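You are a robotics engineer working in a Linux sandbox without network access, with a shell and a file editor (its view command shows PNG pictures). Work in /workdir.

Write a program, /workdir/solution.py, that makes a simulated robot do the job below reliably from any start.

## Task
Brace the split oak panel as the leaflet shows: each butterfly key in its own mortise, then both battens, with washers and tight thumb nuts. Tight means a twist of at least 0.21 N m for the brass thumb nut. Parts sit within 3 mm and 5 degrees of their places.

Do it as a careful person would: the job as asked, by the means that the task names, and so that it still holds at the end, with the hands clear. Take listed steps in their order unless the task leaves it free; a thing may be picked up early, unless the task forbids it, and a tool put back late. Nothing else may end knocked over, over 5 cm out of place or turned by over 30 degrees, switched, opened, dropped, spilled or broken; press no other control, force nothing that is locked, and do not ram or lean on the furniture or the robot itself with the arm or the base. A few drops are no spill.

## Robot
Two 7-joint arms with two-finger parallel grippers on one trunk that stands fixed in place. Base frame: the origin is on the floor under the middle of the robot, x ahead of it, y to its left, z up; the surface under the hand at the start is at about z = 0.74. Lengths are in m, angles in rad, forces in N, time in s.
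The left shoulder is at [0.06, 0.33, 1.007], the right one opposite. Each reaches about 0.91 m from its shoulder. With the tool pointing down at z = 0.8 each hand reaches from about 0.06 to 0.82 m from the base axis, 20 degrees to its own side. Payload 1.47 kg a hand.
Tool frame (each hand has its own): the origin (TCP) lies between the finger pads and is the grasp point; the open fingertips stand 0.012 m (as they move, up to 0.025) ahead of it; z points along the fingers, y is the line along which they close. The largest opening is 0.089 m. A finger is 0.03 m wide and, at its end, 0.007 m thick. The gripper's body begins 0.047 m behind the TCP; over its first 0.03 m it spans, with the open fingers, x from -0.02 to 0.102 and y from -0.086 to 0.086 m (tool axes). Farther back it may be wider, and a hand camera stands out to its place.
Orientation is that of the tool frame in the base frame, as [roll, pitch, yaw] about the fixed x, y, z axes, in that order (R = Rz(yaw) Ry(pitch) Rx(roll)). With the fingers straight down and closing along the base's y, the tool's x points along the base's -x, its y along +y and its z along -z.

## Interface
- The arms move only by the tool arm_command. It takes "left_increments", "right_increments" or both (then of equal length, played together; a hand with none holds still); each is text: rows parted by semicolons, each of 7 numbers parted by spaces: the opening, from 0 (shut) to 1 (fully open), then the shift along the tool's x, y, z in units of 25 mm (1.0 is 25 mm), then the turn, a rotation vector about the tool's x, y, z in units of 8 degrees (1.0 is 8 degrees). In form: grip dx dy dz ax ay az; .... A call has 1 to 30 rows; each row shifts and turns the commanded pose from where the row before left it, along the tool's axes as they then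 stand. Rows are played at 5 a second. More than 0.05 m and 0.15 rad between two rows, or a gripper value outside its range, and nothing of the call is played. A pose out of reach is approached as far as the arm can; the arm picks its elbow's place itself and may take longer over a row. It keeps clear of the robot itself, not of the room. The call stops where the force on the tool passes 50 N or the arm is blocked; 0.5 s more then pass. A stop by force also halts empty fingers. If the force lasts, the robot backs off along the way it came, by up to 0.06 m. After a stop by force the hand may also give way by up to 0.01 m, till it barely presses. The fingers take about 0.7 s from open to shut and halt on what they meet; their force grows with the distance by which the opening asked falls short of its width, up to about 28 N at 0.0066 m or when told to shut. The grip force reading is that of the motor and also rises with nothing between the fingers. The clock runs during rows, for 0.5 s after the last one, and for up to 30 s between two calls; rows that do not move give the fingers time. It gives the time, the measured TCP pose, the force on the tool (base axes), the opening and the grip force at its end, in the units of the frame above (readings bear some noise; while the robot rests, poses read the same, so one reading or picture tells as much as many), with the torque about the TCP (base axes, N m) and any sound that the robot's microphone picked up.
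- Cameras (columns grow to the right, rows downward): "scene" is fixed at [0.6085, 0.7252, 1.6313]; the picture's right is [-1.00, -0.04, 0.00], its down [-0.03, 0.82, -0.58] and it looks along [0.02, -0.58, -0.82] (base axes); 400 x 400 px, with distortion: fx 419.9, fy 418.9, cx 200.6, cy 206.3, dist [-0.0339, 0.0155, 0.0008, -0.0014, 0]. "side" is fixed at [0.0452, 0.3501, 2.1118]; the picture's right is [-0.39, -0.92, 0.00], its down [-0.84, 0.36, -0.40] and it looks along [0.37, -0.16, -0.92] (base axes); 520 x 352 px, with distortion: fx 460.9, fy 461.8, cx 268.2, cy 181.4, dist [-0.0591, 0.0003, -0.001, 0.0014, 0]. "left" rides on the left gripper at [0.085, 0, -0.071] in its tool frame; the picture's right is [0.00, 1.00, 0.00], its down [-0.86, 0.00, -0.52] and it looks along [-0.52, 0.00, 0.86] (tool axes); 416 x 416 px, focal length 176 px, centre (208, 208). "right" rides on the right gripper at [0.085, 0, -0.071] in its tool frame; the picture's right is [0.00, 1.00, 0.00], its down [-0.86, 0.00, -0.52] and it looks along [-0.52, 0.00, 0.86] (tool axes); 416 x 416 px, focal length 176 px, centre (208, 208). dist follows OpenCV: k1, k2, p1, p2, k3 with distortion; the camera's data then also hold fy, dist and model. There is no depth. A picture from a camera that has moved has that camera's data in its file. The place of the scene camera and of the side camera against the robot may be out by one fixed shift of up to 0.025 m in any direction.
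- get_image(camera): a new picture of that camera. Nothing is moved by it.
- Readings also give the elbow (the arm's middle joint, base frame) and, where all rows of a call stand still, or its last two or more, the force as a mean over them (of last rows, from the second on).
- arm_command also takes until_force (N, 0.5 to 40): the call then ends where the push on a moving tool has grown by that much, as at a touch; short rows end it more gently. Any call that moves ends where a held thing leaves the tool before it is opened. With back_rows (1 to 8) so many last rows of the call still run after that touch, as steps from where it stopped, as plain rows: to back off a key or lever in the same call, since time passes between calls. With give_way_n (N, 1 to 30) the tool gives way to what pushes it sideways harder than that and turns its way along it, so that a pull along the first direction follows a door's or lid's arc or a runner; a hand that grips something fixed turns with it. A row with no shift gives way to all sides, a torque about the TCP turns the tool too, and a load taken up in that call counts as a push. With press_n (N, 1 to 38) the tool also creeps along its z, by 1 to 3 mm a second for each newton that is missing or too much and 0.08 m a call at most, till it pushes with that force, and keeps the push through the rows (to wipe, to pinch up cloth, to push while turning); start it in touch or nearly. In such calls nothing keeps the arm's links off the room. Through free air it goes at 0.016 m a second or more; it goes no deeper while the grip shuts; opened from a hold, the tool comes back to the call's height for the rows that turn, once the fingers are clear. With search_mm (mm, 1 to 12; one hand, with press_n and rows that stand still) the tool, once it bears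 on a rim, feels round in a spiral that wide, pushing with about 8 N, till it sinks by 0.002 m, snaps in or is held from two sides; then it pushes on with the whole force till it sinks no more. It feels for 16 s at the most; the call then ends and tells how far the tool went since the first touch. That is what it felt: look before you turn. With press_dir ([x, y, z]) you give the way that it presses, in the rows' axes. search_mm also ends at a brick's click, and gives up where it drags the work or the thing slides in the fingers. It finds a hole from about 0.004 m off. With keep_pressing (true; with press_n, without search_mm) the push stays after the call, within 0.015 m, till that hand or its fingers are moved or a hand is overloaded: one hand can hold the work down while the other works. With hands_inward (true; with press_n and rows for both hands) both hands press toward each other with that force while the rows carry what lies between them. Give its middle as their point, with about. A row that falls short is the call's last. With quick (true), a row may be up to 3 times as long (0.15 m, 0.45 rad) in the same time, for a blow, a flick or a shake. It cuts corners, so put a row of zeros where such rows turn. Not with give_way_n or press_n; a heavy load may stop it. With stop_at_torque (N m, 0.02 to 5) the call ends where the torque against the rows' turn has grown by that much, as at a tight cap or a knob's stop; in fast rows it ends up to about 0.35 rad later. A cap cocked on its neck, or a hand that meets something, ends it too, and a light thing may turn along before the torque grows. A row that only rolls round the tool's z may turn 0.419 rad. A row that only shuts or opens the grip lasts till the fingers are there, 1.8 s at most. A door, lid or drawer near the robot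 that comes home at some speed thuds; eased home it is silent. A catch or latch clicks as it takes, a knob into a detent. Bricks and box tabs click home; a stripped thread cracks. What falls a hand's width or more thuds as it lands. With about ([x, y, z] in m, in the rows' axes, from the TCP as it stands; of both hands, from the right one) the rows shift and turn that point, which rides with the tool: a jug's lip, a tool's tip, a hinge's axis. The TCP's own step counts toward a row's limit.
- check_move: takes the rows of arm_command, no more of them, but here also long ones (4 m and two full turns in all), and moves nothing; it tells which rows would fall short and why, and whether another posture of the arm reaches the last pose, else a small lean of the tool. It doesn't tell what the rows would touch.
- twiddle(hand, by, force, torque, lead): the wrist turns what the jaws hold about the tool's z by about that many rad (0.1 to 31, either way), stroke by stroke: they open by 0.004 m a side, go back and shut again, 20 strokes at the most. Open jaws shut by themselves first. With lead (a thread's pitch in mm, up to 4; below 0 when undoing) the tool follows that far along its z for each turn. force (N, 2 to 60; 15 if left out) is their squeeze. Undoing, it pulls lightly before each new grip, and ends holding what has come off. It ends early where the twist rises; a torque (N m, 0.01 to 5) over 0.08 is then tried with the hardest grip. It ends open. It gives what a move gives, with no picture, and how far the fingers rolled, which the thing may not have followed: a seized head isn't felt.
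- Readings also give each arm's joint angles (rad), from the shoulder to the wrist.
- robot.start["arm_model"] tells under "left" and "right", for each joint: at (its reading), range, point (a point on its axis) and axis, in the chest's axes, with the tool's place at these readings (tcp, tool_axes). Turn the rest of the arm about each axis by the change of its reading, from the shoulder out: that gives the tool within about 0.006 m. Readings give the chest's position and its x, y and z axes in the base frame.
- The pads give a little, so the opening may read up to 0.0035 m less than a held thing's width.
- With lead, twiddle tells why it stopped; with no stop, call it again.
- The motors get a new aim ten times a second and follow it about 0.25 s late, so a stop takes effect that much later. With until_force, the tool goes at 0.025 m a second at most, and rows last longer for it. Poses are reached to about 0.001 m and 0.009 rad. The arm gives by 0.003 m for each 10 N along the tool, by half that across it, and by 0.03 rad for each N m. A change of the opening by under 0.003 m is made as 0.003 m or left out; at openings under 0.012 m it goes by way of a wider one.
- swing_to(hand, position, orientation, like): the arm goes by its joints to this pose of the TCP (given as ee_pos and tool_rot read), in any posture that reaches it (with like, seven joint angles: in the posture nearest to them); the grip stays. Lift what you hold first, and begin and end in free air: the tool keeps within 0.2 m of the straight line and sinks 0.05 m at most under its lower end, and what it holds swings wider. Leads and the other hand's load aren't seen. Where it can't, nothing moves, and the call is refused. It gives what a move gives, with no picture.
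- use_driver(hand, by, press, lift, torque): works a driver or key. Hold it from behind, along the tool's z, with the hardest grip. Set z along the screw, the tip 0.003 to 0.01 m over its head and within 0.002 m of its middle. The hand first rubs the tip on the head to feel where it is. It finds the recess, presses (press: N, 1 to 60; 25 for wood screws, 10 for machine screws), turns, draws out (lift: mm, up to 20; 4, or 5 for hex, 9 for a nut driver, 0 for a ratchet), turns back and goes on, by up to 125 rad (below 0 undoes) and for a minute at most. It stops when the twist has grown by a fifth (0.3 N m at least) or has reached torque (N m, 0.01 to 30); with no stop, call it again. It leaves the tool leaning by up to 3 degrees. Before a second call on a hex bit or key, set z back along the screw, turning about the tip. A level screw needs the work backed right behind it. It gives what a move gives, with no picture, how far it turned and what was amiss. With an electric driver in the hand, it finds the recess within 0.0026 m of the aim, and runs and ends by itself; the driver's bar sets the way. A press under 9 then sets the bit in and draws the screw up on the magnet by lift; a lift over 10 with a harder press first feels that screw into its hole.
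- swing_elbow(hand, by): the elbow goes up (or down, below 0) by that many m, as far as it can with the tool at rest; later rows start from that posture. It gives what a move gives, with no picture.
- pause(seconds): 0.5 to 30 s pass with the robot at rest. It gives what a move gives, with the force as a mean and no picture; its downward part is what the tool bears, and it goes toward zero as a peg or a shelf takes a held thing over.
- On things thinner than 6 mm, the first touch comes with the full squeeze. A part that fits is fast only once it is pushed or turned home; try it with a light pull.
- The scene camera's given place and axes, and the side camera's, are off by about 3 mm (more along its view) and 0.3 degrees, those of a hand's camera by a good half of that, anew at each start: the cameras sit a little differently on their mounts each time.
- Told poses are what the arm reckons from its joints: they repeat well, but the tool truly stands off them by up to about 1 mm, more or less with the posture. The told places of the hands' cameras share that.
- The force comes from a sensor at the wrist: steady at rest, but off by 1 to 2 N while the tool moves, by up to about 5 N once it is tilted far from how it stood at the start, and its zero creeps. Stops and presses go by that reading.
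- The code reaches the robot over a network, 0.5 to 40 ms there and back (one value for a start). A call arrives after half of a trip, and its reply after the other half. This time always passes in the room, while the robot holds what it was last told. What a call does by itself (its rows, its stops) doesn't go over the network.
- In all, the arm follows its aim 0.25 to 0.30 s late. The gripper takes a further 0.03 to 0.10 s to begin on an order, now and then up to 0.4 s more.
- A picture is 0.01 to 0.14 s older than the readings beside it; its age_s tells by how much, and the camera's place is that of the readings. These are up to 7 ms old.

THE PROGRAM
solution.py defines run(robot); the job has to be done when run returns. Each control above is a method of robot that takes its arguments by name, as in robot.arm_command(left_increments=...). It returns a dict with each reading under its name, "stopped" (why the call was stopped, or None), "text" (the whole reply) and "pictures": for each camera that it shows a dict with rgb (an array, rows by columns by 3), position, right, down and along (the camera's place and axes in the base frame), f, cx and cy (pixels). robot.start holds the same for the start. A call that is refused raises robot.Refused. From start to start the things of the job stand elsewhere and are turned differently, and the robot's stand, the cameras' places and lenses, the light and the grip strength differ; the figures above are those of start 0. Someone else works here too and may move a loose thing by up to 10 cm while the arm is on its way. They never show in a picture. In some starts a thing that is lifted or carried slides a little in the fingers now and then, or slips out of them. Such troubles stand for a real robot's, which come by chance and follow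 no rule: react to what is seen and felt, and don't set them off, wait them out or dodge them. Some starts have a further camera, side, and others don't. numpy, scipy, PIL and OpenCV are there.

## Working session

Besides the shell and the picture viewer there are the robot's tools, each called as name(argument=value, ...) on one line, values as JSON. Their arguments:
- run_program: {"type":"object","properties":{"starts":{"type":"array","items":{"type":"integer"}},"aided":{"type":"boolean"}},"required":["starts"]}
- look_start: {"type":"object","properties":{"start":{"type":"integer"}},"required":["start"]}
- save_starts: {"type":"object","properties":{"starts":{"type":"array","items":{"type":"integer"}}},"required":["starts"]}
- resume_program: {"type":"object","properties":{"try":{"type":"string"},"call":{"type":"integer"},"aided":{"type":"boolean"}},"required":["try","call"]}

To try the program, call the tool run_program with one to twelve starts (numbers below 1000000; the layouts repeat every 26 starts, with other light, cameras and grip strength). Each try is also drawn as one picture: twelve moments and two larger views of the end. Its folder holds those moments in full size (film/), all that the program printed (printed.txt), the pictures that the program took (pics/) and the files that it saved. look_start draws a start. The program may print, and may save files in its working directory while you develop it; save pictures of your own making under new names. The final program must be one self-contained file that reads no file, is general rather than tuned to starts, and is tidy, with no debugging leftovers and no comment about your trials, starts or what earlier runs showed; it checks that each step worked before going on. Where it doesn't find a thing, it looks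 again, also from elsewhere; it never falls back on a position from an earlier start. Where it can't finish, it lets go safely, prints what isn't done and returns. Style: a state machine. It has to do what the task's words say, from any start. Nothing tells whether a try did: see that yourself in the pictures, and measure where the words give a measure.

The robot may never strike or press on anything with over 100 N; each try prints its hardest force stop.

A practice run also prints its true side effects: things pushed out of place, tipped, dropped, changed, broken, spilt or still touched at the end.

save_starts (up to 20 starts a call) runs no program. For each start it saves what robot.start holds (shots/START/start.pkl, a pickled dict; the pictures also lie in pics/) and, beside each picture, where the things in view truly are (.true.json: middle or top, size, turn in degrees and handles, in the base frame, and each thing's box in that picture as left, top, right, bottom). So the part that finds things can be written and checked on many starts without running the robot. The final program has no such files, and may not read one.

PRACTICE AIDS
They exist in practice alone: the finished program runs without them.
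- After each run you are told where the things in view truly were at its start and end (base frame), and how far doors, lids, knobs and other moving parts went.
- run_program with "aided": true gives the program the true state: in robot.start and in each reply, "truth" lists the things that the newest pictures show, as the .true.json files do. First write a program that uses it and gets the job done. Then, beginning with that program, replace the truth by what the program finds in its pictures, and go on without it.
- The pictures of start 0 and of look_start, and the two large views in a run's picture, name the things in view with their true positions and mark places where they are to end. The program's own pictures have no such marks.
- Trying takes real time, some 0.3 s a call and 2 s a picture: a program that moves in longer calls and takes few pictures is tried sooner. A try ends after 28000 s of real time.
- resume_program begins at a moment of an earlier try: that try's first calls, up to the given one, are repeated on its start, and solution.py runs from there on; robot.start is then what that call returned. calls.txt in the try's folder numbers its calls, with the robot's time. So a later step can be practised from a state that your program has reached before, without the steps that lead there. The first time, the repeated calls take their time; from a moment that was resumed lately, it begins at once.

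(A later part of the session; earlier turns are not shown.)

```bash
cd /workdir; cat src/f_plan.py
```

```text
# --------------------------------------------------------------------------- room to move

WORK_AREA = Grid.around((0.60, 0.10), 0.50, 0.80, 0.002)
MARGINS = (0.002, 0.004, 0.008, 0.014)


def filled(blocks, spacing):
    """Points all through six-sided blocks, each given by its eight corners."""
    clouds = []
    for block in blocks:
        cloud = block.reshape(2, 2, 2, 3)
        for axis in range(3):
            low, high = np.take(cloud, 0, axis), np.take(cloud, 1, axis)
            count = 1 + math.ceil(np.linalg.norm(high - low, axis=-1).max() / spacing)
            cloud = np.linspace(low, high, count, axis=axis)
        clouds.append(cloud.reshape(-1, 3))
    return np.vstack(clouds)


@lru_cache(maxsize=1024)
def finger_points(opening):
    blocks = finger_blocks(opening)
    return np.vstack([filled(blocks[::3], 0.004), filled(blocks, 0.008)])


@lru_cache(maxsize=None)
def part_points(shape):
    half_x, half_y = shape.length / 2, shape.width / 2
    return filled([box_corners((-half_x, half_x), (-half_y, half_y), (0.0, shape.height))], 0.008)


BODY_POINTS = filled(BODY_BLOCKS, 0.02)


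class Relief:
    """How high things stand over each cell of the work area."""

    def __init__(self, panel, leaflet, parts, bare):
        self.bare, self.grown = bare, {}
        self.wall = None if leaflet is None else leaflet @ flat(LEAFLET_DEPTH + 0.005, 0.0, 0.0)    # right behind it
        mat = rectangle(*np.add(PANEL_SIZE, 2 * CRADLE_MARGIN))
        block = rectangle(BLOCK_LENGTH, BLOCK_LENGTH)
        tops = [(mat, MAT_HEIGHT - PANEL_HEIGHT)]
        tops += [(block + corner - np.sign(corner) * BLOCK_LENGTH / 2, BLOCK_HEIGHT - PANEL_HEIGHT) for corner in mat]
        tops += [(rectangle(*PANEL_SIZE), 0.0)] + [(mortise(key), -MORTISE_DEPTH) for key in KEYS]
        things = [apply(stud, at_height(circle(0.007), 0.0)) for stud in studs(panel)]
        things += [apply(part.frame, at_height(outline(part.shape), part.shape.height)) if part.tilt < 0.01
                   else at_height(part.footprint, part.corners()[:, 2].max()) for part in parts]
        heights = np.full((WORK_AREA.rows, WORK_AREA.columns), TABLE_Z, np.float32)
        for top in [apply(panel, at_height(*top)) for top in tops] + sorted(things, key=lambda top: top[0, 2]):
            WORK_AREA.paint([top], top[0, 2], heights)
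        self.tent = np.zeros_like(heights)
        if leaflet is not None:
            x, y, _ = np.moveaxis(apply(np.linalg.inv(leaflet), WORK_AREA.points(TABLE_Z)), -1, 0)
            slope = ramp(x, -0.006, LEAFLET_LEAN - 0.006) * LEAFLET_HEIGHT * (np.abs(y) < LEAFLET_WIDTH / 2 + 0.005)
            self.tent = np.float32(slope + 0.02 * (x > LEAFLET_DEPTH + 0.005))      # with the foot of the wall
        self.heights = np.maximum(heights, TABLE_Z + self.tent)
        self.floor = cv2.erode(self.heights, np.ones((3, 3)))

    def over(self, points, margin):
        """How far each point is above the highest thing within the margin round it."""
        if margin not in self.grown:
            size = 2 * round(margin / WORK_AREA.cell) + 1
            self.grown[margin] = cv2.dilate(self.heights, cv2.getStructuringElement(cv2.MORPH_ELLIPSE, (size, size)))
        return points[:, 2] - WORK_AREA.values(self.grown[margin], points)

    def off_wall(self, points):
        """How far the nearest of these points is from the wall."""
        return math.inf if self.wall is None else np.min((self.wall[:3, 3] - points) @ self.wall[:3, 0])

    def touches(self, tool, opening, margin=MARGINS[0]):
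        """Whether the gripper at this pose comes within the margin of something; its body keeps farther off."""
        for points, aside, above in ((finger_points(round(opening, 3)), margin, 0.0),
                                     (BODY_POINTS, 2 * margin + 0.004, 0.006)):
            points = apply(tool, points)
            if self.over(points, aside).min() < above or self.off_wall(points) < aside:
                return True
        return False

    def crowding(self, tool, opening):
        """The cost of the things round the gripper at this pose; endless where it would touch one."""
        cost = next((price for margin, price in zip(MARGINS, (math.inf, 0.5, 0.15, 0.04))
                     if self.touches(tool, opening, margin)), 0.0)
        fingers = apply(tool, finger_points(round(opening, 3)))
        low = fingers[fingers[:, 2] < TABLE_Z + 0.02]
        return cost + (0.5 * np.mean(1 - WORK_AREA.values(self.bare, low)) if len(low) else 0.0)

    def headroom(self, tool, points):
        """How far the tool has to rise for these points of it to pass well over everything."""
        places = apply(tool, points)
        foreign = TABLE_Z + 0.02 * (1 - WORK_AREA.values(self.bare, places)) - places[:, 2]
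        return 0.015 + max(-self.over(places, 0.02).min(), foreign.max())

    def route(self, hand, goal, opening):
        """Poses that take a hand up, across and down to the goal, no higher than they need to be."""
        points = [finger_points(round(width, 3)) for width in (hand.opening, opening)] + [BODY_POINTS]
        if hand.held:
            points.append(apply(hand.held.frame, part_points(hand.held.shape)))
        points, start, routes = np.vstack(points), hand.tool, []
        straight = hand.way_through([goal], 0.01)
        detours = [(back, [flat(-back, 0.0, 0.0) @ straight[len(straight) // 2]]) for back in (0.0, 0.07, 0.14, 0.22)]
        for back in (0.05, 0.10, 0.17):         # draw back, turn in the open and go in again
            line = max(start[0, 3], goal[0, 3]) - back
            detours.append((2 * back, [flat(min(line - end[0, 3], 0.0), 0.0, 0.0) @ end for end in (start, goal)]))
        for price, vias in detours:
            path = hand.way_through([*vias, goal], 0.025 if hand.held else 0.04)
            level = max(tool[2, 3] + self.headroom(tool, points) for tool in path)
            path = [raised(tool, max(level - tool[2, 3], 0.0)) for tool in path]
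            price += 100 * max(0.015 - min(self.off_wall(apply(tool, points)) for tool in path), 0.0)
            routes.append((price + 6 * level + 20 * max(strain(hand.name, tool) for tool in path), path))
        return min(routes, key=lambda route: route[0])[1] + [goal]

    def free_spots(self, radius):
        """Places on the bare table with this much room round them."""
        free = (self.bare > 0.5) & (self.heights < TABLE_Z + 0.001)
        return WORK_AREA.points(TABLE_Z)[::10, ::10][WORK_AREA.depths(free)[::10, ::10] > radius]


# --------------------------------------------------------------------------- grips

TILTS = (0.0, 0.07, -0.07, 0.14, -0.14, 0.21, 0.3, -0.25, 0.4, -0.45, 0.5, 0.6, 0.7, 0.8, 0.9, 1.0)
FITTING_TILT = 0.15         # a part is fitted with the tool at least this upright
MAX_ROLL = 0.8
SKEWS = ((0.0, 0.0), (0.25, 0.0), (-0.25, 0.0), (0.0, 0.12), (0.0, -0.12), (0.0, 0.24), (0.0, -0.24))   # yaw, roll
PAD_SPOTS = (0.0, 0.007, -0.007, 0.0125, -0.0125)       # where a part may lie across the pads' width
PAD_DEPTH, PAD_RIM = 0.008, 0.0015                      # and how far in from their tips, at the most and the least
TIP_CLEARANCE = 0.0012
RELEASE = 0.010             # how much the fingers open to let go
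HOVER = 0.05


@dataclass(frozen=True)
class Hold:
    """A line through a part along which the fingers can close, in the part's frame."""
    point: tuple
    axis: tuple
    width: float
    tip: float = 0.0        # if the part can be fitted while held so: the height of the fingers' lowest corner

    def squared(self, part, tool):
        """The part's frame in the tool's, once the pads have squared it up between them."""
        held = np.linalg.inv(tool) @ part.frame
        point, axis = apply(held, np.array(self.point)), held[:3, :3] @ self.axis
        return pose(point * [1, 0, 1], np.cross(axis, [0, 1, 0])) @ pose(-point) @ held


def holds(shape):
    faces = [Hold((0.0, 0.0, shape.height / 2), (0, 0, sign), shape.height) for sign in (1, -1)]
    if shape.round:
        z, tip = (0.0055, TIP_CLEARANCE) if shape is WASHER else (0.0095, 0.003)
        return [Hold((0.0, 0.0, z), (x, y, 0), shape.width, tip) for x, y in circle(2.0, 24)] + faces
    if shape is BATTEN:
        return [hold for x in (0.0, -0.02, 0.02, -0.045, 0.045) for sign in (1, -1) for hold in (
            Hold((x, 0.0, 0.011), (0, sign, 0), shape.width, 0.005 * (abs(x) < 0.03)),
            Hold((x, 0.0, shape.height / 2), (0, 0, sign), shape.height))]
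    across = shape.waist + (shape.width - shape.waist) * FINGER_HALF_WIDTH / (shape.length / 2)
    return [hold for sign in (1, -1) for hold in (Hold((0.0, 0.0, 0.014), (sign, 0, 0), shape.length, 0.012),
                                                  Hold((0.0, 0.0, 0.014), (0, sign, 0), across))] + faces


def same_ways(shape, frame):
    """The frames in which a part looks just as it does in this one."""
    turns = np.radians(np.arange(0, 360, 15 if shape.round else 180))
    return [frame @ flat(0.0, 0.0, 0.0, turn) for turn in turns]


def backed_off(tool, by):
    """The tool drawn back from between what it grips: upward, but in the plane of its pads."""
    return pose(by * unit(UP - tool[2, 1] * tool[:3, 1])) @ tool


def posture_cost(name, tool):
    """Endless out of reach; else it grows toward the limits of the arm."""
    if not (in_reach(name, tool) and in_reach(name, raised(tool, HOVER), slack=0.006)):
        return math.inf
    span, turn = wrist(name, tool)
    return (0.15 * float(ramp(span, WRIST_REACH - 0.03, WRIST_REACH))
            + 0.6 * float(ramp(wrist_bend(name, tool), LEAST_BEND, 0.0))
            + 0.03 * abs(turn) + 0.2 * max(abs(turn) - 2.0, 0.0))


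def best_landing(name, held, frames, relief, opening):
    """The cheapest of these frames to set a part down in, held so in the tool's frame: (cost, frame)."""
    best = (math.inf, None)
    for frame in frames:
        tool = frame @ np.linalg.inv(held)
        cost = posture_cost(name, tool)
        if cost < best[0]:
            best = min(best, (cost + relief.crowding(tool, opening), frame), key=lambda option: option[0])
    return best


def righting(shape, held):
    """How to lean the tool so that a held part comes to stand as near upright as it can.

    Returns the cost of the work that is then left, and the lean in the tool's axes.
    """
    options = []
    for up in (held[:3, 2], -held[:3, 2])[:1 if shape.collar else 2]:
        axis, angle = unit(np.cross(up, -UP) + [0.0, 1e-9, 0.0]), angle_between(up, -UP)
        limit = 1 / max(abs(axis[0]) / MAX_ROLL, axis[1] / max(TILTS), axis[1] / min(TILTS))
        topples = math.atan2(COLLAR_WIDTH if shape.collar else shape.width, shape.height) - 0.15
        quarters = 0 if angle - limit < topples else 1 if angle - limit < math.pi / 2 + 0.3 else 2
        wanted = angle - quarters * math.pi / 2
        options.append((3 * quarters + 2 * max(wanted - limit, 0.0), axis * min(wanted, limit)))
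    return min(options, key=lambda option: option[0])


@dataclass
class Grip:
    cost: float
    hand: str = None
    hold: Hold = None
    tool: np.ndarray = None
    opening: float = 0.0    # of the fingers as they go down round the part
    place: object = None    # where the part goes straight to; without one it is first set down in easy reach


class GripPlanner:
    """Looks for the cheapest way to pick a part up: for one of its places if it can go there at once."""

    def __init__(self, part, relief, places, panel, failed):
        self.part, self.relief, self.places, self.panel, self.failed = part, relief, places, panel, failed
        self.corners = part.corners()
        self.best = Grip(math.inf)

    def plan(self, names):
        ways = []
        for hold, (yaw, roll) in product(holds(self.part.shape), SKEWS):
            x, y, z = self.part.frame[:3, :3] @ hold.axis
            slope = math.asin(np.clip(z, -1, 1)) + roll
            if abs(slope) <= MAX_ROLL and not (yaw and self.part.shape.kind != "key"):
                line = flat(0, 0, 0, math.atan2(y, x) - math.pi / 2 + yaw) @ pose(turn=(slope, 0.0, 0.0))
                cost = abs(slope) + abs(yaw) + abs(roll) * (1.5 + 20 * hold.width) + 4 * abs(hold.point[0])
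                fits = hold.tip and not (yaw or roll) and self.part.tilt < 0.01
                ways += [(cost + abs(tilt), hold, line, tilt, True) for tilt in TILTS
                         if fits and abs(tilt) < FITTING_TILT]
                ways += [(cost + abs(tilt) + 1.0, hold, line, tilt, False) for tilt in TILTS]
        for cost, hold, line, tilt, direct in sorted(ways, key=lambda way: way[0]):
            if cost >= self.best.cost:
                break
            tool = line @ tool_pose((0.0, 0.0, 0.0), 0.0, tilt)
            if not direct:
                cost += righting(self.part.shape, hold.squared(self.part, tool))[0]
            for name in names:
                if cost < self.best.cost:
                    self.weigh(cost, name, hold, tool, direct)
        return self.best if self.best.hand else None

    def placings(self, hold, tool, opening, direct):
        """Poses of a tool, turned like this one, that have the hold's line between the pads, with their costs."""
        point = apply(self.part.frame, np.array(hold.point))
        reach = min((finger_points(round(width, 3)) @ tool[2, :3]).min() for width in (opening, hold.width))
        lowest = self.corners[:, 2].min() + (hold.tip if direct else TIP_CLEARANCE)
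        aside, _, ahead = np.abs((self.part.frame[:3, :3] @ hold.axis) @ tool[:3, :3]) * hold.width / 2
        for spot, rise in [(0.0, 0.0)] if direct else product(PAD_SPOTS, (0.0, 0.003, 0.006)):
            rim = pose(point) @ tool @ pose((-spot, 0.0, -fingertip(hold.width)))
            depth = min((lowest - reach - rim[2, 3]) / tool[2, 2], PAD_DEPTH + ahead) - rise
            if direct or (depth - ahead >= PAD_RIM and abs(spot) + aside <= FINGER_HALF_WIDTH - PAD_RIM):
                cost = 0.0 if direct else 20 * abs(spot) + 60 * (PAD_DEPTH + ahead - depth)
                yield cost, rim @ pose((0.0, 0.0, depth))

    def weigh(self, cost, name, hold, turned_tool, direct):
        extent = 2 * np.abs((self.corners - apply(self.part.frame, np.array(hold.point))) @ turned_tool[:3, 1]).max()
        for play, price in ((0.018, 0.0), (0.011, 0.2), (0.006, 0.7)):
            opening = min(extent + play, MAX_OPENING)
            for extra, tool in self.placings(hold, turned_tool, opening, direct):
                total = cost + price + extra + 20 * max(extent + 0.006 - MAX_OPENING, 0.0)
                if total < self.best.cost:
                    total += posture_cost(name, tool) + sum(alike(tool, other) for other in self.failed)
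                if total >= self.best.cost or any(self.relief.touches(*stage) for stage in (
                        (tool, opening), (tool, hold.width), (backed_off(tool, 0.02), opening))):
                    continue
                onward, place = self.best_place(name, hold, tool) if direct else (0.0, None)
                total += self.relief.crowding(tool, opening) + onward
                if total < self.best.cost:
                    self.best = Grip(total, name, hold, tool, opening, place)

    def best_place(self, name, hold, tool):
        held = hold.squared(self.part, tool)
        options = [(best_landing(name, held, same_ways(place.shape, self.panel @ place.seat), self.relief,
                                 hold.width + RELEASE)[0] + place.price(name, self.panel), place)
                   for place in self.places]
        return min(options, key=lambda option: option[0], default=(math.inf, None))


def alike(tool, other):
    return distance(tool[:3, 3], other[:3, 3]) < 0.015 and np.trace(tool[:3, :3].T @ other[:3, :3]) > 2.9


def drags(part, relief, failed):
    """Ways to slide a part under the tips of the shut fingers, into the most room first: (cost, hand, tool, way)."""
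    points, middle = apply(part.frame, part_edges(part.shape).points), apply(part.frame, part.shape.middle)
    halves = np.array([part.shape.length, part.shape.width, part.shape.height]) / 2
    top = middle + UP / np.max(np.abs(part.frame[2, :3]) / halves)
    base = points[:, 2].min()
    level = (np.abs(relief.heights - base) < 0.003) & ((relief.bare > 0.5) | (base > TABLE_Z + 0.003))
    room = WORK_AREA.depths(level)
    ways = []
    for way in at_height(np.vstack([circle(2 * length, 24) for length in (0.025, 0.045, 0.07)]), 0.0):
        swept = points + np.linspace(0.1 * way, way, 10)[:, None]
        snags = np.mean(WORK_AREA.values(relief.floor, swept) > swept[..., 2] + 0.002)
        cramped = ramp(WORK_AREA.values(room, points + way), 0.025, 0.0).mean()
        ways.append((60 * snags + 2 * cramped + 3 * np.linalg.norm(way) + 4 * unit(middle)[:2] @ way[:2], way))
    tools = []
    for yaw, tilt in product(np.radians(np.arange(0, 360, 15)), (0.0, 0.3, 0.6, 0.9)):
        tool = tool_pose((0.0, 0.0, 0.0), yaw, tilt)
        tips = apply(tool, finger_points(0.0))
        tool = pose(top - tips[tips[:, 2] < tips[:, 2].min() + 1e-4].mean(axis=0)) @ tool
        tools += [(tilt + posture_cost(name, tool) + sum(alike(tool, other) for other in failed), name, tool)
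                  for name in SIDE if not relief.touches(tool, 0.0)]
    tools = sorted((each for each in tools if each[0] < math.inf), key=lambda each: each[0])
    for cost, way in sorted(ways, key=lambda each: each[0]):
        for price, name, tool in tools:
            stages = [pose(share * way) @ tool for share in (0.25, 0.5, 0.75, 1.0)]
            if all(in_reach(name, stage) and not relief.touches(stage, 0.0) for stage in stages):
                yield cost + price, name, tool, way
                break


# --------------------------------------------------------------------------- the leaflet's steps

@dataclass(eq=False)
class Place:
    """Where a part belongs, in the panel's frame."""
    name: str
    shape: Shape
    seat: np.ndarray        # the part's frame once it is home
    entry: float            # its height over the seat when it first meets the mortise's rim or the stud
    slide: float = 0.0      # its height over the seat when it has been pushed as far as it goes
    done: bool = False

    def price(self, name, panel):
        """A nut has to be turned with the tool upright, which takes more reach than setting it on."""
        if self.shape is not NUT:
            return 0.0
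        x, y, z = (panel @ self.seat)[:3, 3]
        return posture_cost(name, tool_pose((x, y, z + 0.03), bearing(name, (x, y)) + math.pi))

    def has(self, part, panel):
        """Whether this part sits here, as far down as a push would take it."""
        there = np.linalg.inv(panel @ self.seat) @ part.frame
        askew = 0.0 if part.shape.round else abs(wrap(heading(there), math.pi))
        return (part.shape is self.shape and part.tilt < 0.25 and askew < 0.06
                and math.hypot(*there[:2, 3]) < 0.004 and -0.004 < there[2, 3] < self.slide + 0.003)


def leaflet_steps():
    sides = {"first": -1, "second": 1}
    corners = {f"{end} stud of the {side} batten": (sx * STUD_X, sy * STUD_Y)
               for side, sy in sides.items() for end, sx in (("far", 1), ("near", -1))}
    on_washer = BATTEN.height + WASHER.height
    return [[Place(key.name, key, flat(0.0, MORTISE_Y[key], -MORTISE_DEPTH), MORTISE_DEPTH) for key in KEYS],
            [Place(f"{side} batten", BATTEN, flat(0.0, sy * STUD_Y, 0.0), STUD_HEIGHT) for side, sy in sides.items()],
            [Place(f"washer on the {name}", WASHER, flat(*xy, BATTEN.height), STUD_HEIGHT - BATTEN.height)
             for name, xy in corners.items()],
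            [Place(f"thumb nut on the {name}", NUT, flat(*xy, on_washer), STUD_HEIGHT - on_washer,
                   STUD_HEIGHT - on_washer - NUT_LEAD_IN) for name, xy in corners.items()]]
```

```bash
cd /workdir; cat src/f_search.py
```

```text
# --------------------------------------------------------------------------- parts that lie anyhow

class Palette:
    """The colours that the parts have in this light, learned from pictures of them."""
    BINS = np.array([24, 48, 48])
    LOWEST, STEP = np.float32([-2.6, -0.6, -1.1]), np.float32([0.15, 0.025, 0.04])

    def __init__(self):
        self.counts = {kind: np.zeros(self.BINS, np.float32) for kind in ("key", "batten", "washer", "nut")}

    def codes(self, view):
        cells = np.clip(((view.tint - view.cast - self.LOWEST) / self.STEP).astype(int), 0, self.BINS - 1)
        return np.ravel_multi_index(tuple(np.moveaxis(cells, -1, 0)), self.BINS)

    def count(self, codes):
        return np.bincount(codes, minlength=self.BINS.prod()).reshape(self.BINS).astype(np.float32)

    def learn(self, view, parts):
        codes = self.codes(view)
        for part in parts:
            if unit(view.camera[:3, 3] - part.frame[:3, 3])[2] > 0.55:
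                inside = np.zeros_like(view.clear)
                for z in np.linspace(part.shape.collar, part.shape.height, 6):
                    rim = view.project(apply(part.frame, at_height(outline(part.shape), z)))
                    cv2.fillPoly(inside, [np.round(rim * 16).astype(np.int32)], 1, shift=4)
                inside = cv2.erode(inside, np.ones((5, 5))) & view.clear
                self.counts[part.shape.kind] += self.count(codes[inside > 0])

    def chances(self, views, kind):
        """For each pixel of these views, how likely it is to show a part of this kind."""
        codes = [self.codes(view) for view in views]
        own = gaussian_filter(self.counts[kind], (1.5, 1.0, 1.0))
        every = sum(self.count(code[view.clear > 0]) for code, view in zip(codes, views))
        every = gaussian_filter(every, (1.0, 0.6, 0.6))
        own, every = own / (own.sum() + 1), every / (every.sum() + 1)
        return [(own / (own + every + 1e-5)).ravel()[code] for code in codes]


def stances(shape):
    """The turns that bring a part from upright to each way in which it can stand."""
    quarter = math.pi / 2
    turns = [(0.0, 0.0, 0.0), (quarter, 0.0, 0.0)]
    turns += {"nut": [(2 * quarter, 0.0, 0.0)], "key": [(0.0, quarter, 0.0)]}.get(shape.kind, [])
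    return [pose(turn=turn) for turn in turns]


class Silhouettes:
    """Rates poses of a part by how well its outline parts its own colour from the rest in some views."""
    # Of each round of improving: how many poses are kept, and by how much they are varied.
    ROUNDS = ((150, 0.004), (75, 0.003), (40, 0.003), (20, 0.002), (10, 0.0014), (6, 0.001), (4, 0.0006))

    def __init__(self, views, shape, palette):
        self.views, self.shape = views, shape
        self.chances = palette.chances(views, shape.kind)
        edges = part_edges(shape, 0.018 if shape is BATTEN else 0.007)
        outer = ~edges.creases & (np.sum(edges.points[:, :2] * edges.normals[:, :2], axis=1) > 0)
        for middle in bores(shape):
            outer &= np.linalg.norm(edges.points[:, :2] - middle, axis=1) > shape.bore
        self.points, self.faces = edges.points[outer], (edges.normals[outer], edges.others[outer])
        self.feet = edges.points[outer | (edges.points[:, 2] < shape.collar / 2)]

    def rate(self, frames, blur):
        """From 0 to 1 for each frame; the blur, in metres, sets how near a miss still counts."""
        total, weights = 0.0, 0.05 * len(self.points)
        outward = unit(sum(self.faces))
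        tangents = unit(np.cross(*self.faces)).T
        probes = np.vstack([self.points - outward * min(1.5 * blur, 0.004), self.points + outward * 2 * blur])
        probes = np.float32(np.column_stack([probes, np.ones(len(probes))]).T)
        for view, chance in zip(self.views, self.chances):
            local = np.float32((np.linalg.inv(view.camera) @ frames)[:, :3])
            eye = -np.einsum("nij,ni->nj", local[:, :, :3], local[:, :, 3])
            front, other = (eye @ faces.T > np.sum(faces * self.points, axis=1) for faces in self.faces)
            weight = (front != other) * np.sqrt(np.maximum(1 - (unit(eye) @ tangents) ** 2, 0))
            x, y, depth = np.moveaxis(local @ probes, 1, 0)
            scale = np.float32(view.focal) / np.maximum(depth, 0.01)
            size = blur * view.focal / np.median(np.linalg.norm(eye, axis=1))
            layers = np.dstack([cv2.GaussianBlur(chance, (0, 0), size * 0.6), view.clear.astype(np.float32)])
            columns, rows = np.float32(view.centre[0] + x * scale), np.float32(view.centre[1] + y * scale)
            inner, outer = np.split(cv2.remap(layers, columns, rows, cv2.INTER_LINEAR), 2, axis=1)
            weight = weight * inner[..., 1] * outer[..., 1]
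            total = total + np.sum(weight * inner[..., 0] * (1 - outer[..., 0]), axis=1)
            weights = weights + weight.sum(axis=1)
        return total / weights

    def spots(self, relief, grid):
        """The places on a grid where the views agree on the part's colour: the likeliest first."""
        points = grid.points(0.0)
        floor = WORK_AREA.values(relief.heights, points)
        best = 0.0
        for share in (0.4, 0.9):
            points[..., 2] = floor + share * self.shape.height
            votes, weights = 0.0, 0.1
            for view, chance in zip(self.views, self.chances):
                weight = view.sees(points) * unit(view.camera[:3, 3] - points)[..., 2] ** 2
                votes, weights = votes + weight * view.sample(chance, view.project(points)), weights + weight
            best = np.maximum(best, votes / weights * (WORK_AREA.values(relief.tent, points) < 0.005))
        heat = cv2.GaussianBlur(np.float32(best ** 2), (0, 0), self.shape.length / 4 / grid.cell)
        rows, columns = np.nonzero((heat == cv2.dilate(heat, np.ones((9, 9)))) & (heat > 0.02))
        order = np.argsort(-heat[rows, columns])
        return [grid.place(row, column) for row, column in zip(rows[order], columns[order])]

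    def gaps(self, frames, relief):
        """How far parts in these frames hover over what is under them."""
        points = self.feet @ np.swapaxes(frames[..., :3, :3], -1, -2) + frames[..., None, :3, 3]
        return np.min(points[..., 2] - WORK_AREA.values(relief.floor, points), axis=-1)

    def climb(self, spot, relief, stance=None):
        """Try many ways for the part to lie round a spot, level in a stance or else anyhow, and improve on the best."""
        shape, random = self.shape, np.random.default_rng(1)
        level = stance is not None
        count, tries = (1500, 300) if level else (8000, 1600)
        turns = Rotation.from_rotvec(random.uniform(0, 2 * math.pi, (count, 1)) * UP)
        if not level:
            steepest = min(1.5, 0.1 / shape.length)
            turns = turns * Rotation.from_euler("YX", random.uniform(-1, 1, (count, 2)) * [steepest, math.pi])
        frames = np.tile(stance if level else np.eye(4), (count, 1, 1))
        frames[:, :3, :3] = turns.as_matrix() @ frames[:, :3, :3]
        middles = spot + random.normal(size=(count, 2)) * (0.003 + shape.length / 10)
        frames[:, :2, 3] = middles - frames[:, :2, :3] @ shape.middle
        frames[:, 2, 3] -= self.gaps(frames, relief)
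        scores = self.rate(frames, 0.004)
        radii = np.array([math.hypot(shape.width, shape.height), shape.length, shape.length]) / 2
        for (keep, step), _ in product(self.ROUNDS, range(2)):
            frames = frames[np.argsort(-scores)[:keep]]
            size = (len(frames), tries // len(frames) + 3)
            noise = random.normal(size=(*size, 6)) * step * (random.random((*size, 6)) < 0.6)
            noise[:, 1::3, 0] *= shape.length / shape.width
            noise[:, 0] = 0.0
            turns = noise[..., 3:] / radii
            if level:
                turns = noise[..., 5:] / radii[2] * stance[2, :3]
            moves = np.tile(np.eye(4), (*size, 1, 1))
            moves[..., :3, :3] = Rotation.from_rotvec(turns.reshape(-1, 3)).as_matrix().reshape(*size, 3, 3)
            moves[..., :3, 3] = noise[..., :3] + shape.middle - moves[..., :3, :3] @ shape.middle
            children = frames[:, None] @ moves
            if level or step > 0.0025:
                children[..., 2, 3] -= self.gaps(children, relief)
            rated = self.rate(children.reshape(-1, 4, 4), max(step, 0.0012)).reshape(size)
            frames, scores = children[np.arange(len(frames)), rated.argmax(axis=1)], rated.max(axis=1)
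        return Part(shape, frames[scores.argmax()], scores.max())

    def search(self, spot, relief):
        """The part's likeliest pose round a spot. Its inner edges decide between poses of like outline."""
        shape, found = self.shape, []
        guesses = [self.climb(spot, relief, stance) for stance in stances(shape)] + [self.climb(spot, relief)]
        guesses.append(Part(shape, turned_over(guesses[-1]), guesses[-1].score))
        for guess in guesses:
            level = guess not in guesses[-2:]
            turns = 0.002 + 0.1 * (np.abs(guess.frame[2, :3]) if level else np.ones(3))
            fit = fit_pose(self.views, part_edges(shape), guess.frame, (0.002, 0.002, 0.002, *turns), (4, 3, 2))
            score = self.rate(fit.frame[None], 0.0012)[0]
            adrift = ramp(abs(self.gaps(fit.frame, relief)), 0.002, 0.005)
            found.append((fit.match + 0.5 * score + 0.07 * level - 0.15 * adrift,
                          Part(shape, fit.frame, score * fit.match, True)))
        return levelled(max(found, key=lambda each: each[0])[1], relief)


def turned_over(part):
    return part.frame @ pose(2 * part.shape.middle, (math.pi, 0.0, 0.0))


def turned_about_middle(part, turn):
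    middle = apply(part.frame, part.shape.middle)
    return replace(part, frame=pose(middle, turn) @ pose(-middle) @ part.frame)


def squared_up(part):
    """The part turned into the nearest way in which it can stand."""
    sides = np.vstack([part.frame[:3, :3].T, -part.frame[:3, :3].T])
    top = sides[np.argmax(sides[:, 2])]
    return turned_about_middle(part, unit(np.cross(top, UP)) * angle_between(top, UP))


def lying(part):
    """The part as it will come to lie once it is let go just over the table."""
    square = squared_up(part)
    return replace(square, frame=raised(square.frame, TABLE_Z - square.corners()[:, 2].min()))


def levelled(part, relief):
    """The same part in its plainest frame, and standing squarely on what is under it if it very nearly does."""
    if part.tilt > math.pi / 2 and not part.shape.collar:
        part = replace(part, frame=turned_over(part))
    if part.shape.round:
        part = replace(part, frame=part.frame @ flat(0, 0, 0, math.atan2(part.frame[2, 1], part.frame[2, 0])))
    square = squared_up(part)
    if np.abs(square.corners() - part.corners())[:, 2].max() > 0.0018:
        return part
    core = apply(square.frame, 0.8 * part_points(part.shape) + 0.2 * part.shape.middle)
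    gap = square.corners()[:, 2].min() - WORK_AREA.values(relief.floor, core).max()
    return replace(square, frame=raised(square.frame, -gap if abs(gap) < 0.003 else 0.0))
```

```bash
cd /workdir; sed -n 1,300p src/g_job.py
```

```text
# --------------------------------------------------------------------------- the job

class State(Enum):
    LOCATE = auto()         # find the panel and the leaflet
    CALIBRATE = auto()      # measure the panel and the hand cameras against each other
    SURVEY = auto()         # find the loose parts
    CHOOSE = auto()         # settle on the next part and the grip for it
    SEARCH = auto()         # look round for a part that is not where it should be
    INSPECT = auto()        # see from close by whether it lies at a likely spot, and how
    DRAG = auto()           # draw it out of a spot where the fingers cannot get round it
    PICK = auto()
    SET_DOWN = auto()       # lay the part where it can be gripped afresh
    FIT = auto()
    THREAD = auto()
    TIGHTEN = auto()
    CHECK = auto()
    RECOVER = auto()
    FINISH = auto()
    DONE = auto()


FAMILIES = ((KEYS, 0.002), ((BATTEN,), 0.003), ((WASHER,), 0.002), ((NUT,), 0.002))     # with the cell to search by
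SURVEY_SPOTS = {"left": ((0.15, -0.08), (0.15, 0.10), (0.22, 0.29), (0.04, 0.30), (-0.18, 0.28), (-0.19, 0.0)),
                "right": ((0.21, -0.28), (0.03, -0.29), (-0.18, -0.24))}     # from the panel's middle
LEAST_MATCH, LEAST_INSPECTED, LEAST_BETWEEN_FINGERS, LEAST_SEATED = 0.45, 0.25, 0.2, 0.4     # scores that count
MAX_SETBACKS, MAX_PICKS, MAX_SEARCH_ROUNDS = 25, 70, 4
STROKE, MAX_STROKES = 4.5, 14
DRAG_FORCE = 5.0
TWIST = 0.27                    # N m: what a nut is tightened with
PROOF_TWIST = TIGHT + 0.025     # and what it then has to stand


class Job:
    def __init__(self, robot):
        self.robot = robot
        readings = dict(robot.start)
        self.hands = {name: Hand(robot, name, readings) for name in SIDE}
        self.hand = self.hands["right"]     # the hand at work; the other waits at its side
        self.panel = self.leaflet = self.palette = None
        self.bare = np.zeros((WORK_AREA.rows, WORK_AREA.columns), np.float32)
        self.steps = leaflet_steps()
        self.loose = []                     # the parts that lie about
        self.strangers = []                 # things that look like parts but belong to other work
        self.part = self.grip = self.place = None
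        self.sought = self.last_seen = None
        self.leads, self.failed_grips = [], []
        self.setbacks = self.picks = self.search_rounds = self.fit_tries = 0

    def run(self, state=State.LOCATE):
        while state is not State.DONE:
            try:
                state = getattr(self, state.name.lower())()
            except Setback as setback:
                print(f"{state.name.lower()}: {setback}")
                self.setbacks += 1
                state = (State.DONE if state is State.FINISH else
                         State.FINISH if self.setbacks > MAX_SETBACKS else State.RECOVER)

    # ----------------------------------------------------------------------- what is known

    @property
    def places(self):
        return [place for step in self.steps for place in step]

    @property
    def fitted(self):
        return [Part(place.shape, self.panel @ place.seat) for place in self.places if place.done]

    @property
    def open_mortises(self):
        return [place.shape for place in self.steps[0] if not place.done]

    @property
    def next_places(self):
        """The open places of the leaflet's first unfinished step."""
        for step in self.steps:
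            if not all(place.done for place in step):
                return [place for place in step if not place.done]
        return []

    def missing(self, shape):
        return (sum(place.shape is shape and not place.done for place in self.places)
                - sum(part.shape is shape for part in self.loose))

    def relief(self, but=None):
        parts = [part for part in self.loose if part is not but] + self.fitted
        return Relief(self.panel, self.leaflet, parts, self.bare)

    def table_only(self, view):
        bodies = [panel_corners(self.panel), panel_corners(self.panel, CRADLE_MARGIN)[4:]]
        bodies += [part.corners() for part in self.fitted]
        return view.without(bodies + ([] if self.leaflet is None else [leaflet_corners(self.leaflet)]))

    def credit(self, part):
        """A part's score, less for what round it is not this table's bare wood: other work lies close by."""
        rim, outward = along_edges(outline(part.shape), 0.0, 0.004)
        return part.score * math.sqrt(WORK_AREA.values(self.bare, apply(part.frame, rim + 0.012 * outward)).mean())

    def silhouettes(self, views, shape):
        """Rates poses of a part in these views, leaving out the known things of its colour."""
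        bodies = [part.corners(0.001) for part in self.loose + self.fitted + self.strangers
                  if part.shape.kind == shape.kind]
        if shape is NUT:
            bodies += [apply(stud, box_corners((-0.003, 0.003), (-0.003, 0.003), (0.001, -0.012)))
                       for stud in studs(self.panel)]
        if self.leaflet is not None:
            bodies.append(leaflet_corners(self.leaflet))
        return Silhouettes([view.without(bodies) for view in views], shape, self.palette)

    def shows(self, views, part):
        return Silhouettes(views, part.shape, self.palette).rate(part.frame[None], 0.002)[0]

    # ----------------------------------------------------------------------- moving about

    def travel(self, goal, opening=None):
        width = self.hand.opening if opening is None else opening
        self.hand.go(*self.relief().route(self.hand, goal, width), opening=opening)
        self.hand.raise_elbow()
        self.hand.check_hold()

    def park(self):
        """Take the hand to its side, and the arm back to its rest posture even if it cannot go straight there."""
        try:
            self.travel(self.hand.rest)
        except Setback:
            if not self.hand.wound_up:
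                raise
            self.hand.feel(0.08, 12.0, shift=0.02)
        self.hand.swing_to_rest()

    def use(self, name):
        """Work with this hand from now on."""
        if self.hand.name != name or self.hand.wound_up:
            self.park()
        self.hand = self.hands[name]

    def approach(self, goal, opening):
        """Travel with an empty hand; an arm that is or gets wound up sets out afresh from its rest posture."""
        for _ in range(2):
            self.use(self.hand.name)
            self.travel(goal, opening)
            if not self.hand.wound_up:
                break

    def use_nearest(self, spot):
        self.use(min(SIDE, key=lambda name: distance(spot, SHOULDER[name]) - 0.06 * (name == self.hand.name)))

    def look_from(self, *tools):
        """Pictures from those of these poses that are in reach once they are raised clear of everything."""
        relief, gripper = self.relief(), np.vstack([finger_points(MAX_OPENING), BODY_POINTS])
        views = []
        for tool in tools:
            tool = raised(tool, max(relief.headroom(tool, gripper), 0.0))
            if in_reach(self.hand.name, tool, slack=0.01) and relief.off_wall(apply(tool, gripper)) > 0.02:
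                self.use(self.hand.name)
                self.travel(tool, MAX_OPENING)
                views.append(self.hand.look())
        return views

    def look_down(self, spot, height):
        return self.look_from(overhead(self.hand.name, spot, height))

    def look_all_round(self, aside):
        views = []
        for name in sorted(SIDE, key=lambda name: name != self.hand.name):
            self.use(name)
            views += self.look_from(*(overhead(name, self.panel[:2, 3] + spot + aside, 0.26)
                                      for spot in SURVEY_SPOTS[name]))
        return views

    # ----------------------------------------------------------------------- getting one's bearings

    def locate(self):
        if self.setbacks == 0:
            views = [View(self.robot.start["pictures"][name], hand.tool, hand.opening)
                     for name, hand in self.hands.items()]
        else:
            views = []
            for name, hand in self.hands.items():
                hand.swing_to_rest()
                hand.go(overhead(name, (0.45 + 0.05 * (self.setbacks % 3), 0.1 + 0.1 * SIDE[name]), 0.42))
                views.append(hand.look())
                hand.go(hand.rest)
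        for hand in self.hands.values():
            hand.swing_to_rest()
        panel = next((panel for panel in map(find_panel, views) if panel is not None), None)
        if panel is None:
            raise Setback("the panel is not to be seen")
        self.panel, self.leaflet = panel, find_leaflet(views, panel)
        return State.CALIBRATE

    def calibrate(self):
        for name in ("right", "left"):
            self.use(name)
            away = self.panel[:2, 3] - SHOULDER[name][:2]
            spot = SHOULDER[name][:2] + unit(away) * min(np.linalg.norm(away), 0.62)
            views = self.look_from(*(tool_pose((*spot, self.panel[2, 3] + 0.15), bearing(name, spot) + math.pi + turn)
                                     for turn in (-1.3, 0.0, 1.3)), overhead(name, spot, 0.25))
            result = calibrate(views, self.panel, self.open_mortises) if len(views) > 2 else None
            if result is None:
                raise Setback(f"the {name} camera's pictures of the panel do not agree")
            self.hand.mount, self.panel = result
            self.hand.cast = oak_tint(views, self.panel)
        return State.SURVEY

    def survey(self):
        views = self.look_all_round(0.0)
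        leaflet = find_leaflet(views, self.panel)
        self.leaflet = self.leaflet if leaflet is None else leaflet
        views = [self.table_only(view) for view in views]
        self.bare = bare_table(views, self.panel, WORK_AREA)
        found = [part for shapes, cell in FAMILIES
                 for part in match(views, shapes, Grid.around(self.panel[:2, 3] + [0.03, 0.0], 0.39, 0.48, cell))]
        for part in sorted(found, key=self.credit, reverse=True):
            if part.score < LEAST_MATCH or any(overlap(part, other) for other in self.loose + self.strangers):
                continue
            if self.credit(part) > LEAST_MATCH and self.missing(part.shape) > 0:
                self.loose.append(part)
            elif part.shape.round:
                self.strangers.append(part)
        self.palette = Palette()
        for view in views:
            self.palette.learn(view, self.loose)
        return State.CHOOSE

    # ----------------------------------------------------------------------- finding a part again

    def search(self):
        """Gather the likeliest spots: first round where the part was last seen, then all over the table."""
        if self.leads:
            return State.INSPECT
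        self.search_rounds += 1
        if self.search_rounds > MAX_SEARCH_ROUNDS:
            print(f"the {self.sought.name} is not to be found")
            return State.FINISH
        if self.last_seen is not None and self.search_rounds == 1:
            self.use_nearest(self.last_seen)
            outward = unit(self.last_seen - SHOULDER[self.hand.name][:2])
            views = self.look_from(*(overhead(self.hand.name, self.last_seen + by * outward, 0.28)
                                     for by in (0.0, -0.09)))
            grid = Grid.around(self.last_seen, 0.25, 0.25, 0.003)
        else:
            views = self.look_all_round(circle(0.08, 3)[self.search_rounds % 3] - [0.03, 0.0])
            grid = Grid.around(self.panel[:2, 3], 0.45, 0.58, 0.003)
        if views:
            self.leads = self.silhouettes(views, self.sought).spots(self.relief(), grid)[:3]
        return State.SEARCH

    def inspect(self):
        spot = self.leads.pop(0)
        self.use_nearest(spot)
        name, height = self.hand.name, 0.16 if self.sought is BATTEN else 0.11
        turns = np.array([-2.2, -0.75, 0.75, 2.2]) * math.copysign(1, -self.hand.turn)
        views = self.look_from(overhead(name, spot, 0.19), *(close_up(name, spot, height, turn) for turn in turns))
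        relief, half, found = self.relief(), 0.025 + self.sought.length / 4, []
        for shape in {place.shape for place in self.next_places if len(views) > 1}:
            silhouettes = self.silhouettes(views, shape)
            found += [silhouettes.search(near, relief)
                      for near in silhouettes.spots(relief, Grid.around(spot, half, half, 0.002))[:2]]
        part = max(found, key=lambda part: part.score, default=None)
        if part is None or part.score < LEAST_INSPECTED:
            return State.SEARCH
        self.leads, self.search_rounds = [], 0
        if self.missing(part.shape) <= 0:       # this one has been moved too
            self.loose = [other for other in self.loose if other.shape is not part.shape]
        self.place = next((place for place in self.next_places if place.has(part, self.panel)), None)
        if self.place is None:
            self.loose.append(part)
        elif part.shape is NUT:
            return State.THREAD
        else:
            self.place.done = True
        return State.CHOOSE

    # ----------------------------------------------------------------------- fetching a part

    def plan_grip(self, part, names=tuple(SIDE), but=None):
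        places = [place for place in self.next_places if place.shape is part.shape]
        return GripPlanner(part, self.relief(but=but or part), places, self.panel, self.failed_grips).plan(names)

    def choose(self):
        if not self.next_places or self.picks >= MAX_PICKS:
            return State.FINISH
        wanted = [place.shape for place in self.next_places]
        self.sought = next((shape for shape in wanted if self.missing(shape) > 0), None)
        if self.sought:
            return State.SEARCH
        options = [(self.plan_grip(part), part) for part in self.loose if part.shape in wanted]
        options = [(grip.cost + 0.3 * (grip.hand != self.hand.name) - 20 * part.inspected, grip, part)
                   for grip, part in options if grip]
        if options:
            _, self.grip, self.part = min(options, key=lambda option: option[0])
            return State.PICK
        self.part = max((part for part in self.loose if part.shape in wanted), key=lambda part: part.inspected)
        if self.part.inspected:
            return State.DRAG
        self.take_up()
        self.leads = [self.last_seen]
        return State.CHOOSE
```

```bash
cd /workdir; sed -n 300,580p src/g_job.py
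```

```text
    def take_up(self):
        """From here on the part counts as missing, unless it is seen in its place or laid down again."""
        self.loose.remove(self.part)
        self.last_seen = self.part.position

    def drag(self):
        part = self.part
        self.picks += 1
        options = []
        for cost, name, tool, way in islice(drags(part, self.relief(but=part), self.failed_grips), 8):
            onward = self.plan_grip(replace(part, frame=pose(way) @ part.frame), but=part)
            options.append((cost + (onward.cost if onward else 10.0), name, tool, way))
        if not options:
            self.take_up()
            raise Setback(f"there is no way to get at the {part.shape.name}")
        _, name, tool, way = min(options, key=lambda option: option[0])
        self.failed_grips.append(tool)
        self.use(name)
        self.travel(raised(tool, 0.025), 0.0)
        self.take_up()
        if not self.hand.feel(-0.030, 3.0):
            raise Setback(f"the fingertips did not meet the {part.shape.name}")
        self.hand.press(DRAG_FORCE, way)
        self.hand.go(raised(self.hand.tool, 0.035))
        self.leads = [part.position + way[:2]]
        return State.CHOOSE

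    def sighting(self, views, part):
        """The part as these views show it on the table near where it was last seen, or None."""
        half = part.shape.length / 2 + 0.025
        grid = Grid.around(part.position, half, half, 0.002 if part.shape is BATTEN else 0.001)
        found = match([self.table_only(view) for view in views], (part.shape,), grid)
        return next((other for other in found
                     if distance(other.position, part.position) < 0.015 and other.score > LEAST_MATCH), None)

    def pick(self):
        self.use(self.grip.hand)
        self.picks += 1
        hand, part, name = self.hand, self.part, self.part.shape.name
        if not part.inspected:
            seen = self.sighting(self.look_down(part.position, 0.19), part)
            part.frame = seen.frame if seen else part.frame
            self.grip = seen and self.plan_grip(part, (hand.name,))
        grip = self.grip
        if grip:
            self.failed_grips.append(grip.tool)     # till it has worked
            self.approach(backed_off(grip.tool, HOVER), grip.opening)
        self.take_up()
        if not grip or not (part.inspected or self.shows([hand.look()], part) > LEAST_BETWEEN_FINGERS):
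            raise Setback(f"the {name} does not lie as it did")
        hand.settle(backed_off(grip.tool, np.ptp(part.corners()[:, 2])), within=0.0006, tries=2)
        if hand.feel_to(grip.tool, 4.0):
            if hand.tool[2, 3] > grip.tool[2, 3] + 0.003:
                raise Setback(f"the fingers met something on their way down round the {name}")
            hand.go(backed_off(hand.tool, 0.001))
        hand.open_to(0.0)
        excess = hand.opening - grip.hold.width
        if excess < -0.004 or hand.opening > grip.opening - 0.003:
            raise Setback(f"the fingers closed to {hand.opening * 1000:.0f} mm, which is not the {name}")
        hand.held, hand.held_width = Part(part.shape, grip.hold.squared(part, hand.tool)), hand.opening
        hand.feel(0.012, 12.0)
        self.failed_grips.pop()
        self.place, self.fit_tries = grip.place if excess < 0.003 else None, 0
        return State.FIT if self.place else State.SET_DOWN

    def landings(self, lean, spot, yaws):
        """The frames that the held part has on a spot of the table, with the tool leaning and turned so."""
        hand, held = self.hand, self.hand.held
        tool = FINGERS_DOWN @ pose(turn=lean)
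        part = replace(held, frame=tool @ held.frame)
        fingers = apply(tool, finger_points(round(hand.held_width + RELEASE, 3)))
        foot = (*part.position, min(part.corners()[:, 2].min(), fingers[:, 2].min() - 0.0005))
        return [flat(*spot, yaw) @ pose(np.negative(foot)) @ part.frame for yaw in yaws]

    def plan_landing(self, lean):
        """The frame to lay the held part down in that best suits the next grip, or None."""
        hand, held, relief = self.hand, self.hand.held, self.relief()
        spots = [spot for room in (0.06, 0.035, 0.01) for spot in sorted(
            relief.free_spots(held.shape.length / 2 + room),
            key=lambda spot: distance(spot, hand.tool[:3, 3]) + distance(spot, self.panel[:3, 3]))[::2]
            if 0.3 < distance(spot, SHOULDER["left"]) < 0.66]
        options = []
        for spot in spots:
            frames = self.landings(lean, spot, np.radians(np.arange(0, 360, 30)))
            for some in (frames[:4], frames[4:8], frames[8:]):
                cost, frame = best_landing(hand.name, held.frame, some, relief, hand.held_width + RELEASE)
                if frame is not None:
                    onward = self.plan_grip(levelled(lying(Part(held.shape, frame)), relief))
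                    options.append((cost + (onward.cost if onward else 20.0) + 0.01 * len(options), frame))
            if len(options) >= 18:
                break
        return min(options, key=lambda option: option[0], default=(0.0, None))[1]

    def plain_landings(self):
        """Frames to lay the held part down in without turning the tool, the nearest first."""
        hand, held, relief = self.hand, self.hand.held, self.relief()
        spots = relief.free_spots(held.shape.length / 2 + 0.02)
        for spot in sorted(spots, key=lambda spot: distance(spot, hand.tool[:3, 3])):
            frame, = self.landings(np.zeros(3), spot, [yaw_and_lean(hand.tool)[0]])
            tool = frame @ np.linalg.inv(held.frame)
            if not (strain(hand.name, raised(tool, 0.1)) or relief.touches(tool, hand.held_width + RELEASE, 0.008)):
                yield frame

    def set_down(self):
        """Lay the held part on the bare table, as near upright as the tool can lean it."""
        hand, held = self.hand, self.hand.held
        if hand.stalled:            # the arm cannot swing to its rest posture while it holds something
            hand.feel(0.08, 12.0, shift=0.02)
            hand.roll(hand.turn)
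            frames = self.plain_landings()
        else:
            lean = righting(held.shape, held.frame)[1]
            frames = (self.plan_landing(share * lean) for share in (1.0, 0.85, 0.6, 0.0))
        frame = next((frame for frame in frames if frame is not None), None)
        if frame is None:
            raise Setback(f"there is no free spot for the {held.shape.name}")
        self.travel(raised(frame @ np.linalg.inv(held.frame), 0.018))
        hand.feel(-0.026, 3.0)
        part = Part(held.shape, hand.tool @ held.frame)
        self.let_go()
        if not self.part.inspected and part.tilt < 0.05 and self.fit_tries == 0:
            self.loose.append(Part(held.shape, flat(*part.position, TABLE_Z, heading(part.frame))))
        else:
            self.last_seen, self.leads = part.position, [part.position]
        return State.CHOOSE

    def let_go(self):
        hand = self.hand
        hand.held = None
        hand.open_to(hand.opening + RELEASE)
        hand.go(backed_off(hand.tool, 0.035))

    # ----------------------------------------------------------------------- fitting it

    def measure_hold(self, view):
        """Fit the held part's frame to its edges in a picture. Flat pads leave it only a slide or a swing."""
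        held = self.hand.held
        closing = np.abs(held.frame[1, :3])
        spread = (*np.array([0.002, 0.002, 0.0005]) * (1 - 0.85 * closing), *(0.004 + 0.016 * closing))
        fits = {slide: fit_pose([view], part_edges(held.shape), held.frame @ flat(0.0, 0.0, -slide), spread,
                                (5, 3, 2), in_hand=True) for slide in (0.0, 0.003, 0.006)}

        def merit(slide):       # a slide looks much like a shift to one side, of which there can be but little
            shift = np.linalg.inv(held.frame) @ fits[slide].frame[:, 3]
            return fits[slide].match - 0.2 * (slide > 0) - 0.15 * (math.hypot(*shift[:2]) / 0.002) ** 2

        fit = fits[max(fits, key=merit)]
        if fit.match < 0.5 or (held.shape is BATTEN and bore_error(view, view.tool @ held.frame) > 0.008):
            raise Setback(f"the {held.shape.name} has shifted in the fingers")
        held.frame = fit.frame

    def measure_panel(self, views):
        """The panel's frame as the arm reckons it in this posture."""
        held = self.hand.held
        fitted = [part.corners(0.002) for part in self.fitted]
        views = [view.without(fitted + [Part(held.shape, view.tool @ held.frame).corners(0.002)]) for view in views]
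        fit = fit_pose(views, panel_edges(self.open_mortises), self.panel,
                       (0.002, 0.002, 0.001, 0.002, 0.002, 0.01), (5, 3, 2), faint=0.6)
        if fit.match < 0.6:
            raise Setback("the panel is not where it was")
        self.panel = flat(*fit.frame[:2, 3], self.panel[2, 3], heading(fit.frame))

    def fit(self):
        hand, place, held = self.hand, self.place, self.hand.held
        self.fit_tries += 1
        _, frame = best_landing(hand.name, held.frame, same_ways(place.shape, self.panel @ place.seat),
                                self.relief(), hand.held_width + RELEASE)
        if frame is None:
            return State.SET_DOWN
        seat = np.linalg.inv(self.panel) @ frame

        def over_seat(height):
            return raised(self.panel @ seat @ np.linalg.inv(held.frame), height)

        def height():
            return hand.tool[2, 3] - over_seat(0.0)[2, 3]

        self.travel(over_seat(place.entry + 0.035))
        views = [hand.look()]
        self.measure_hold(views[0])
        hand.go(over_seat(place.entry + 0.012))
        self.measure_panel(views + [hand.look()])
        hand.settle(over_seat(place.entry + 0.003))
        home = place.slide + (0.004 if place.shape is BATTEN else 0.002)    # a batten may have sagged in the fingers
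        for _ in range(3):
            hand.feel(place.slide - height() - 0.003, 4.0, shift=0.003)
            if height() < home + 0.0005:
                break
            hand.press(10.0, search_mm=3)
        hand.press(10.0)
        hand.check_hold()
        if height() > home:
            raise Setback(f"the {place.name} stops {(height() - place.slide) * 1000:.0f} mm short")
        self.last_seen = frame[:2, 3]
        if place.shape is NUT:
            return State.THREAD
        self.let_go()
        return State.CHECK

    def around_nut(self, height, turn):
        """The upright pose that grips a nut this high over its seat, with the wrist turned so far."""
        x, y, z = (self.panel @ self.place.seat)[:3, 3]
        return tool_pose((x, y, z + height + 0.004 + fingertip(NUT.width)),
                         bearing(self.hand.name, (x, y)) + math.pi + turn)

    def regrip_nut(self, height, turn):
        hand = self.hand
        hand.open_to(NUT.width + RELEASE)
        hand.roll(hand.turn - turn)
        hand.settle(tool_pose(self.around_nut(height, turn)[:3, 3], yaw_and_lean(hand.tool)[0]), within=0.0006, tries=1)
        hand.open_to(0.0)
        if abs(hand.opening - NUT.width) > 0.003:
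            raise Setback(f"the {self.place.name} is not between the fingers")

    def thread(self):
        """Run the nut down its stud, stroke by stroke under a light push, till it begins to bind."""
        if not self.hand.held:
            self.use(min(SIDE, key=lambda name: self.place.price(name, self.panel)))
            self.travel(self.around_nut(0.03, STROKE / 2), NUT.width + RELEASE)
        self.hand.held = None
        for stroke in range(MAX_STROKES):
            sunk = stroke * STROKE / (2 * math.pi) * THREAD_PITCH_MM / 1000
            self.regrip_nut(max(self.place.slide - sunk, 0.0), STROKE / 2)
            if self.hand.roll(STROKE, press_n=4.0, stop_at_torque=0.1):
                return State.TIGHTEN
        raise Setback(f"the {self.place.name} does not take its thread")

    def tighten(self):
        """Tighten the nut, and prove by the wrist's reading that it sits on its stud and stands the twist."""
        hand = self.hand
        for _ in range(4):
            self.regrip_nut(0.0, 0.0)
            hand.call("twiddle", hand=hand.name, by=3.0, force=25, torque=TWIST, lead=THREAD_PITCH_MM)
            unloaded = hand.twist
            self.regrip_nut(0.0, 0.0)
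            if hand.twist_up_to(unloaded + PROOF_TWIST):
                self.place.done, self.last_seen = True, None
                self.let_go()
                return State.CHOOSE
        raise Setback(f"the {self.place.name} does not get tight")

    def check(self):
        part = Part(self.place.shape, self.panel @ self.place.seat)
        if self.shows([self.hand.look(), *self.look_down(part.position, 0.20)], part) < LEAST_SEATED:
            raise Setback(f"the {self.place.name} is not to be seen in its place")
        self.place.done, self.last_seen = True, None
        return State.CHOOSE

    # ----------------------------------------------------------------------- setbacks and the end

    def recover(self):
        hand = self.hand
        if self.palette is None:
            return State.LOCATE
        if hand.held:
            self.last_seen = Part(hand.held.shape, hand.tool @ hand.held.frame).position
        low = hand.tool[2, 3] < self.panel[2, 3] + STUD_HEIGHT + 0.035
        if hand.holding and not (low and hand.feel(0.045, 20.0)):
            return State.FIT if self.place and self.fit_tries < 2 and not hand.stalled else State.SET_DOWN
        if low or hand.held:
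            self.let_go()
        return State.CHOOSE

    def finish(self):
        for place in self.places:
            if not place.done:
                print(f"not done: the {place.name}")
        if self.hand.holding:
            self.hand.feel(TABLE_Z - self.hand.tool[2, 3], 3.0, shift=0.01)
        if self.panel is not None:
            self.let_go()
            self.park()
        return State.DONE


def run(robot):
    Job(robot).run()
```

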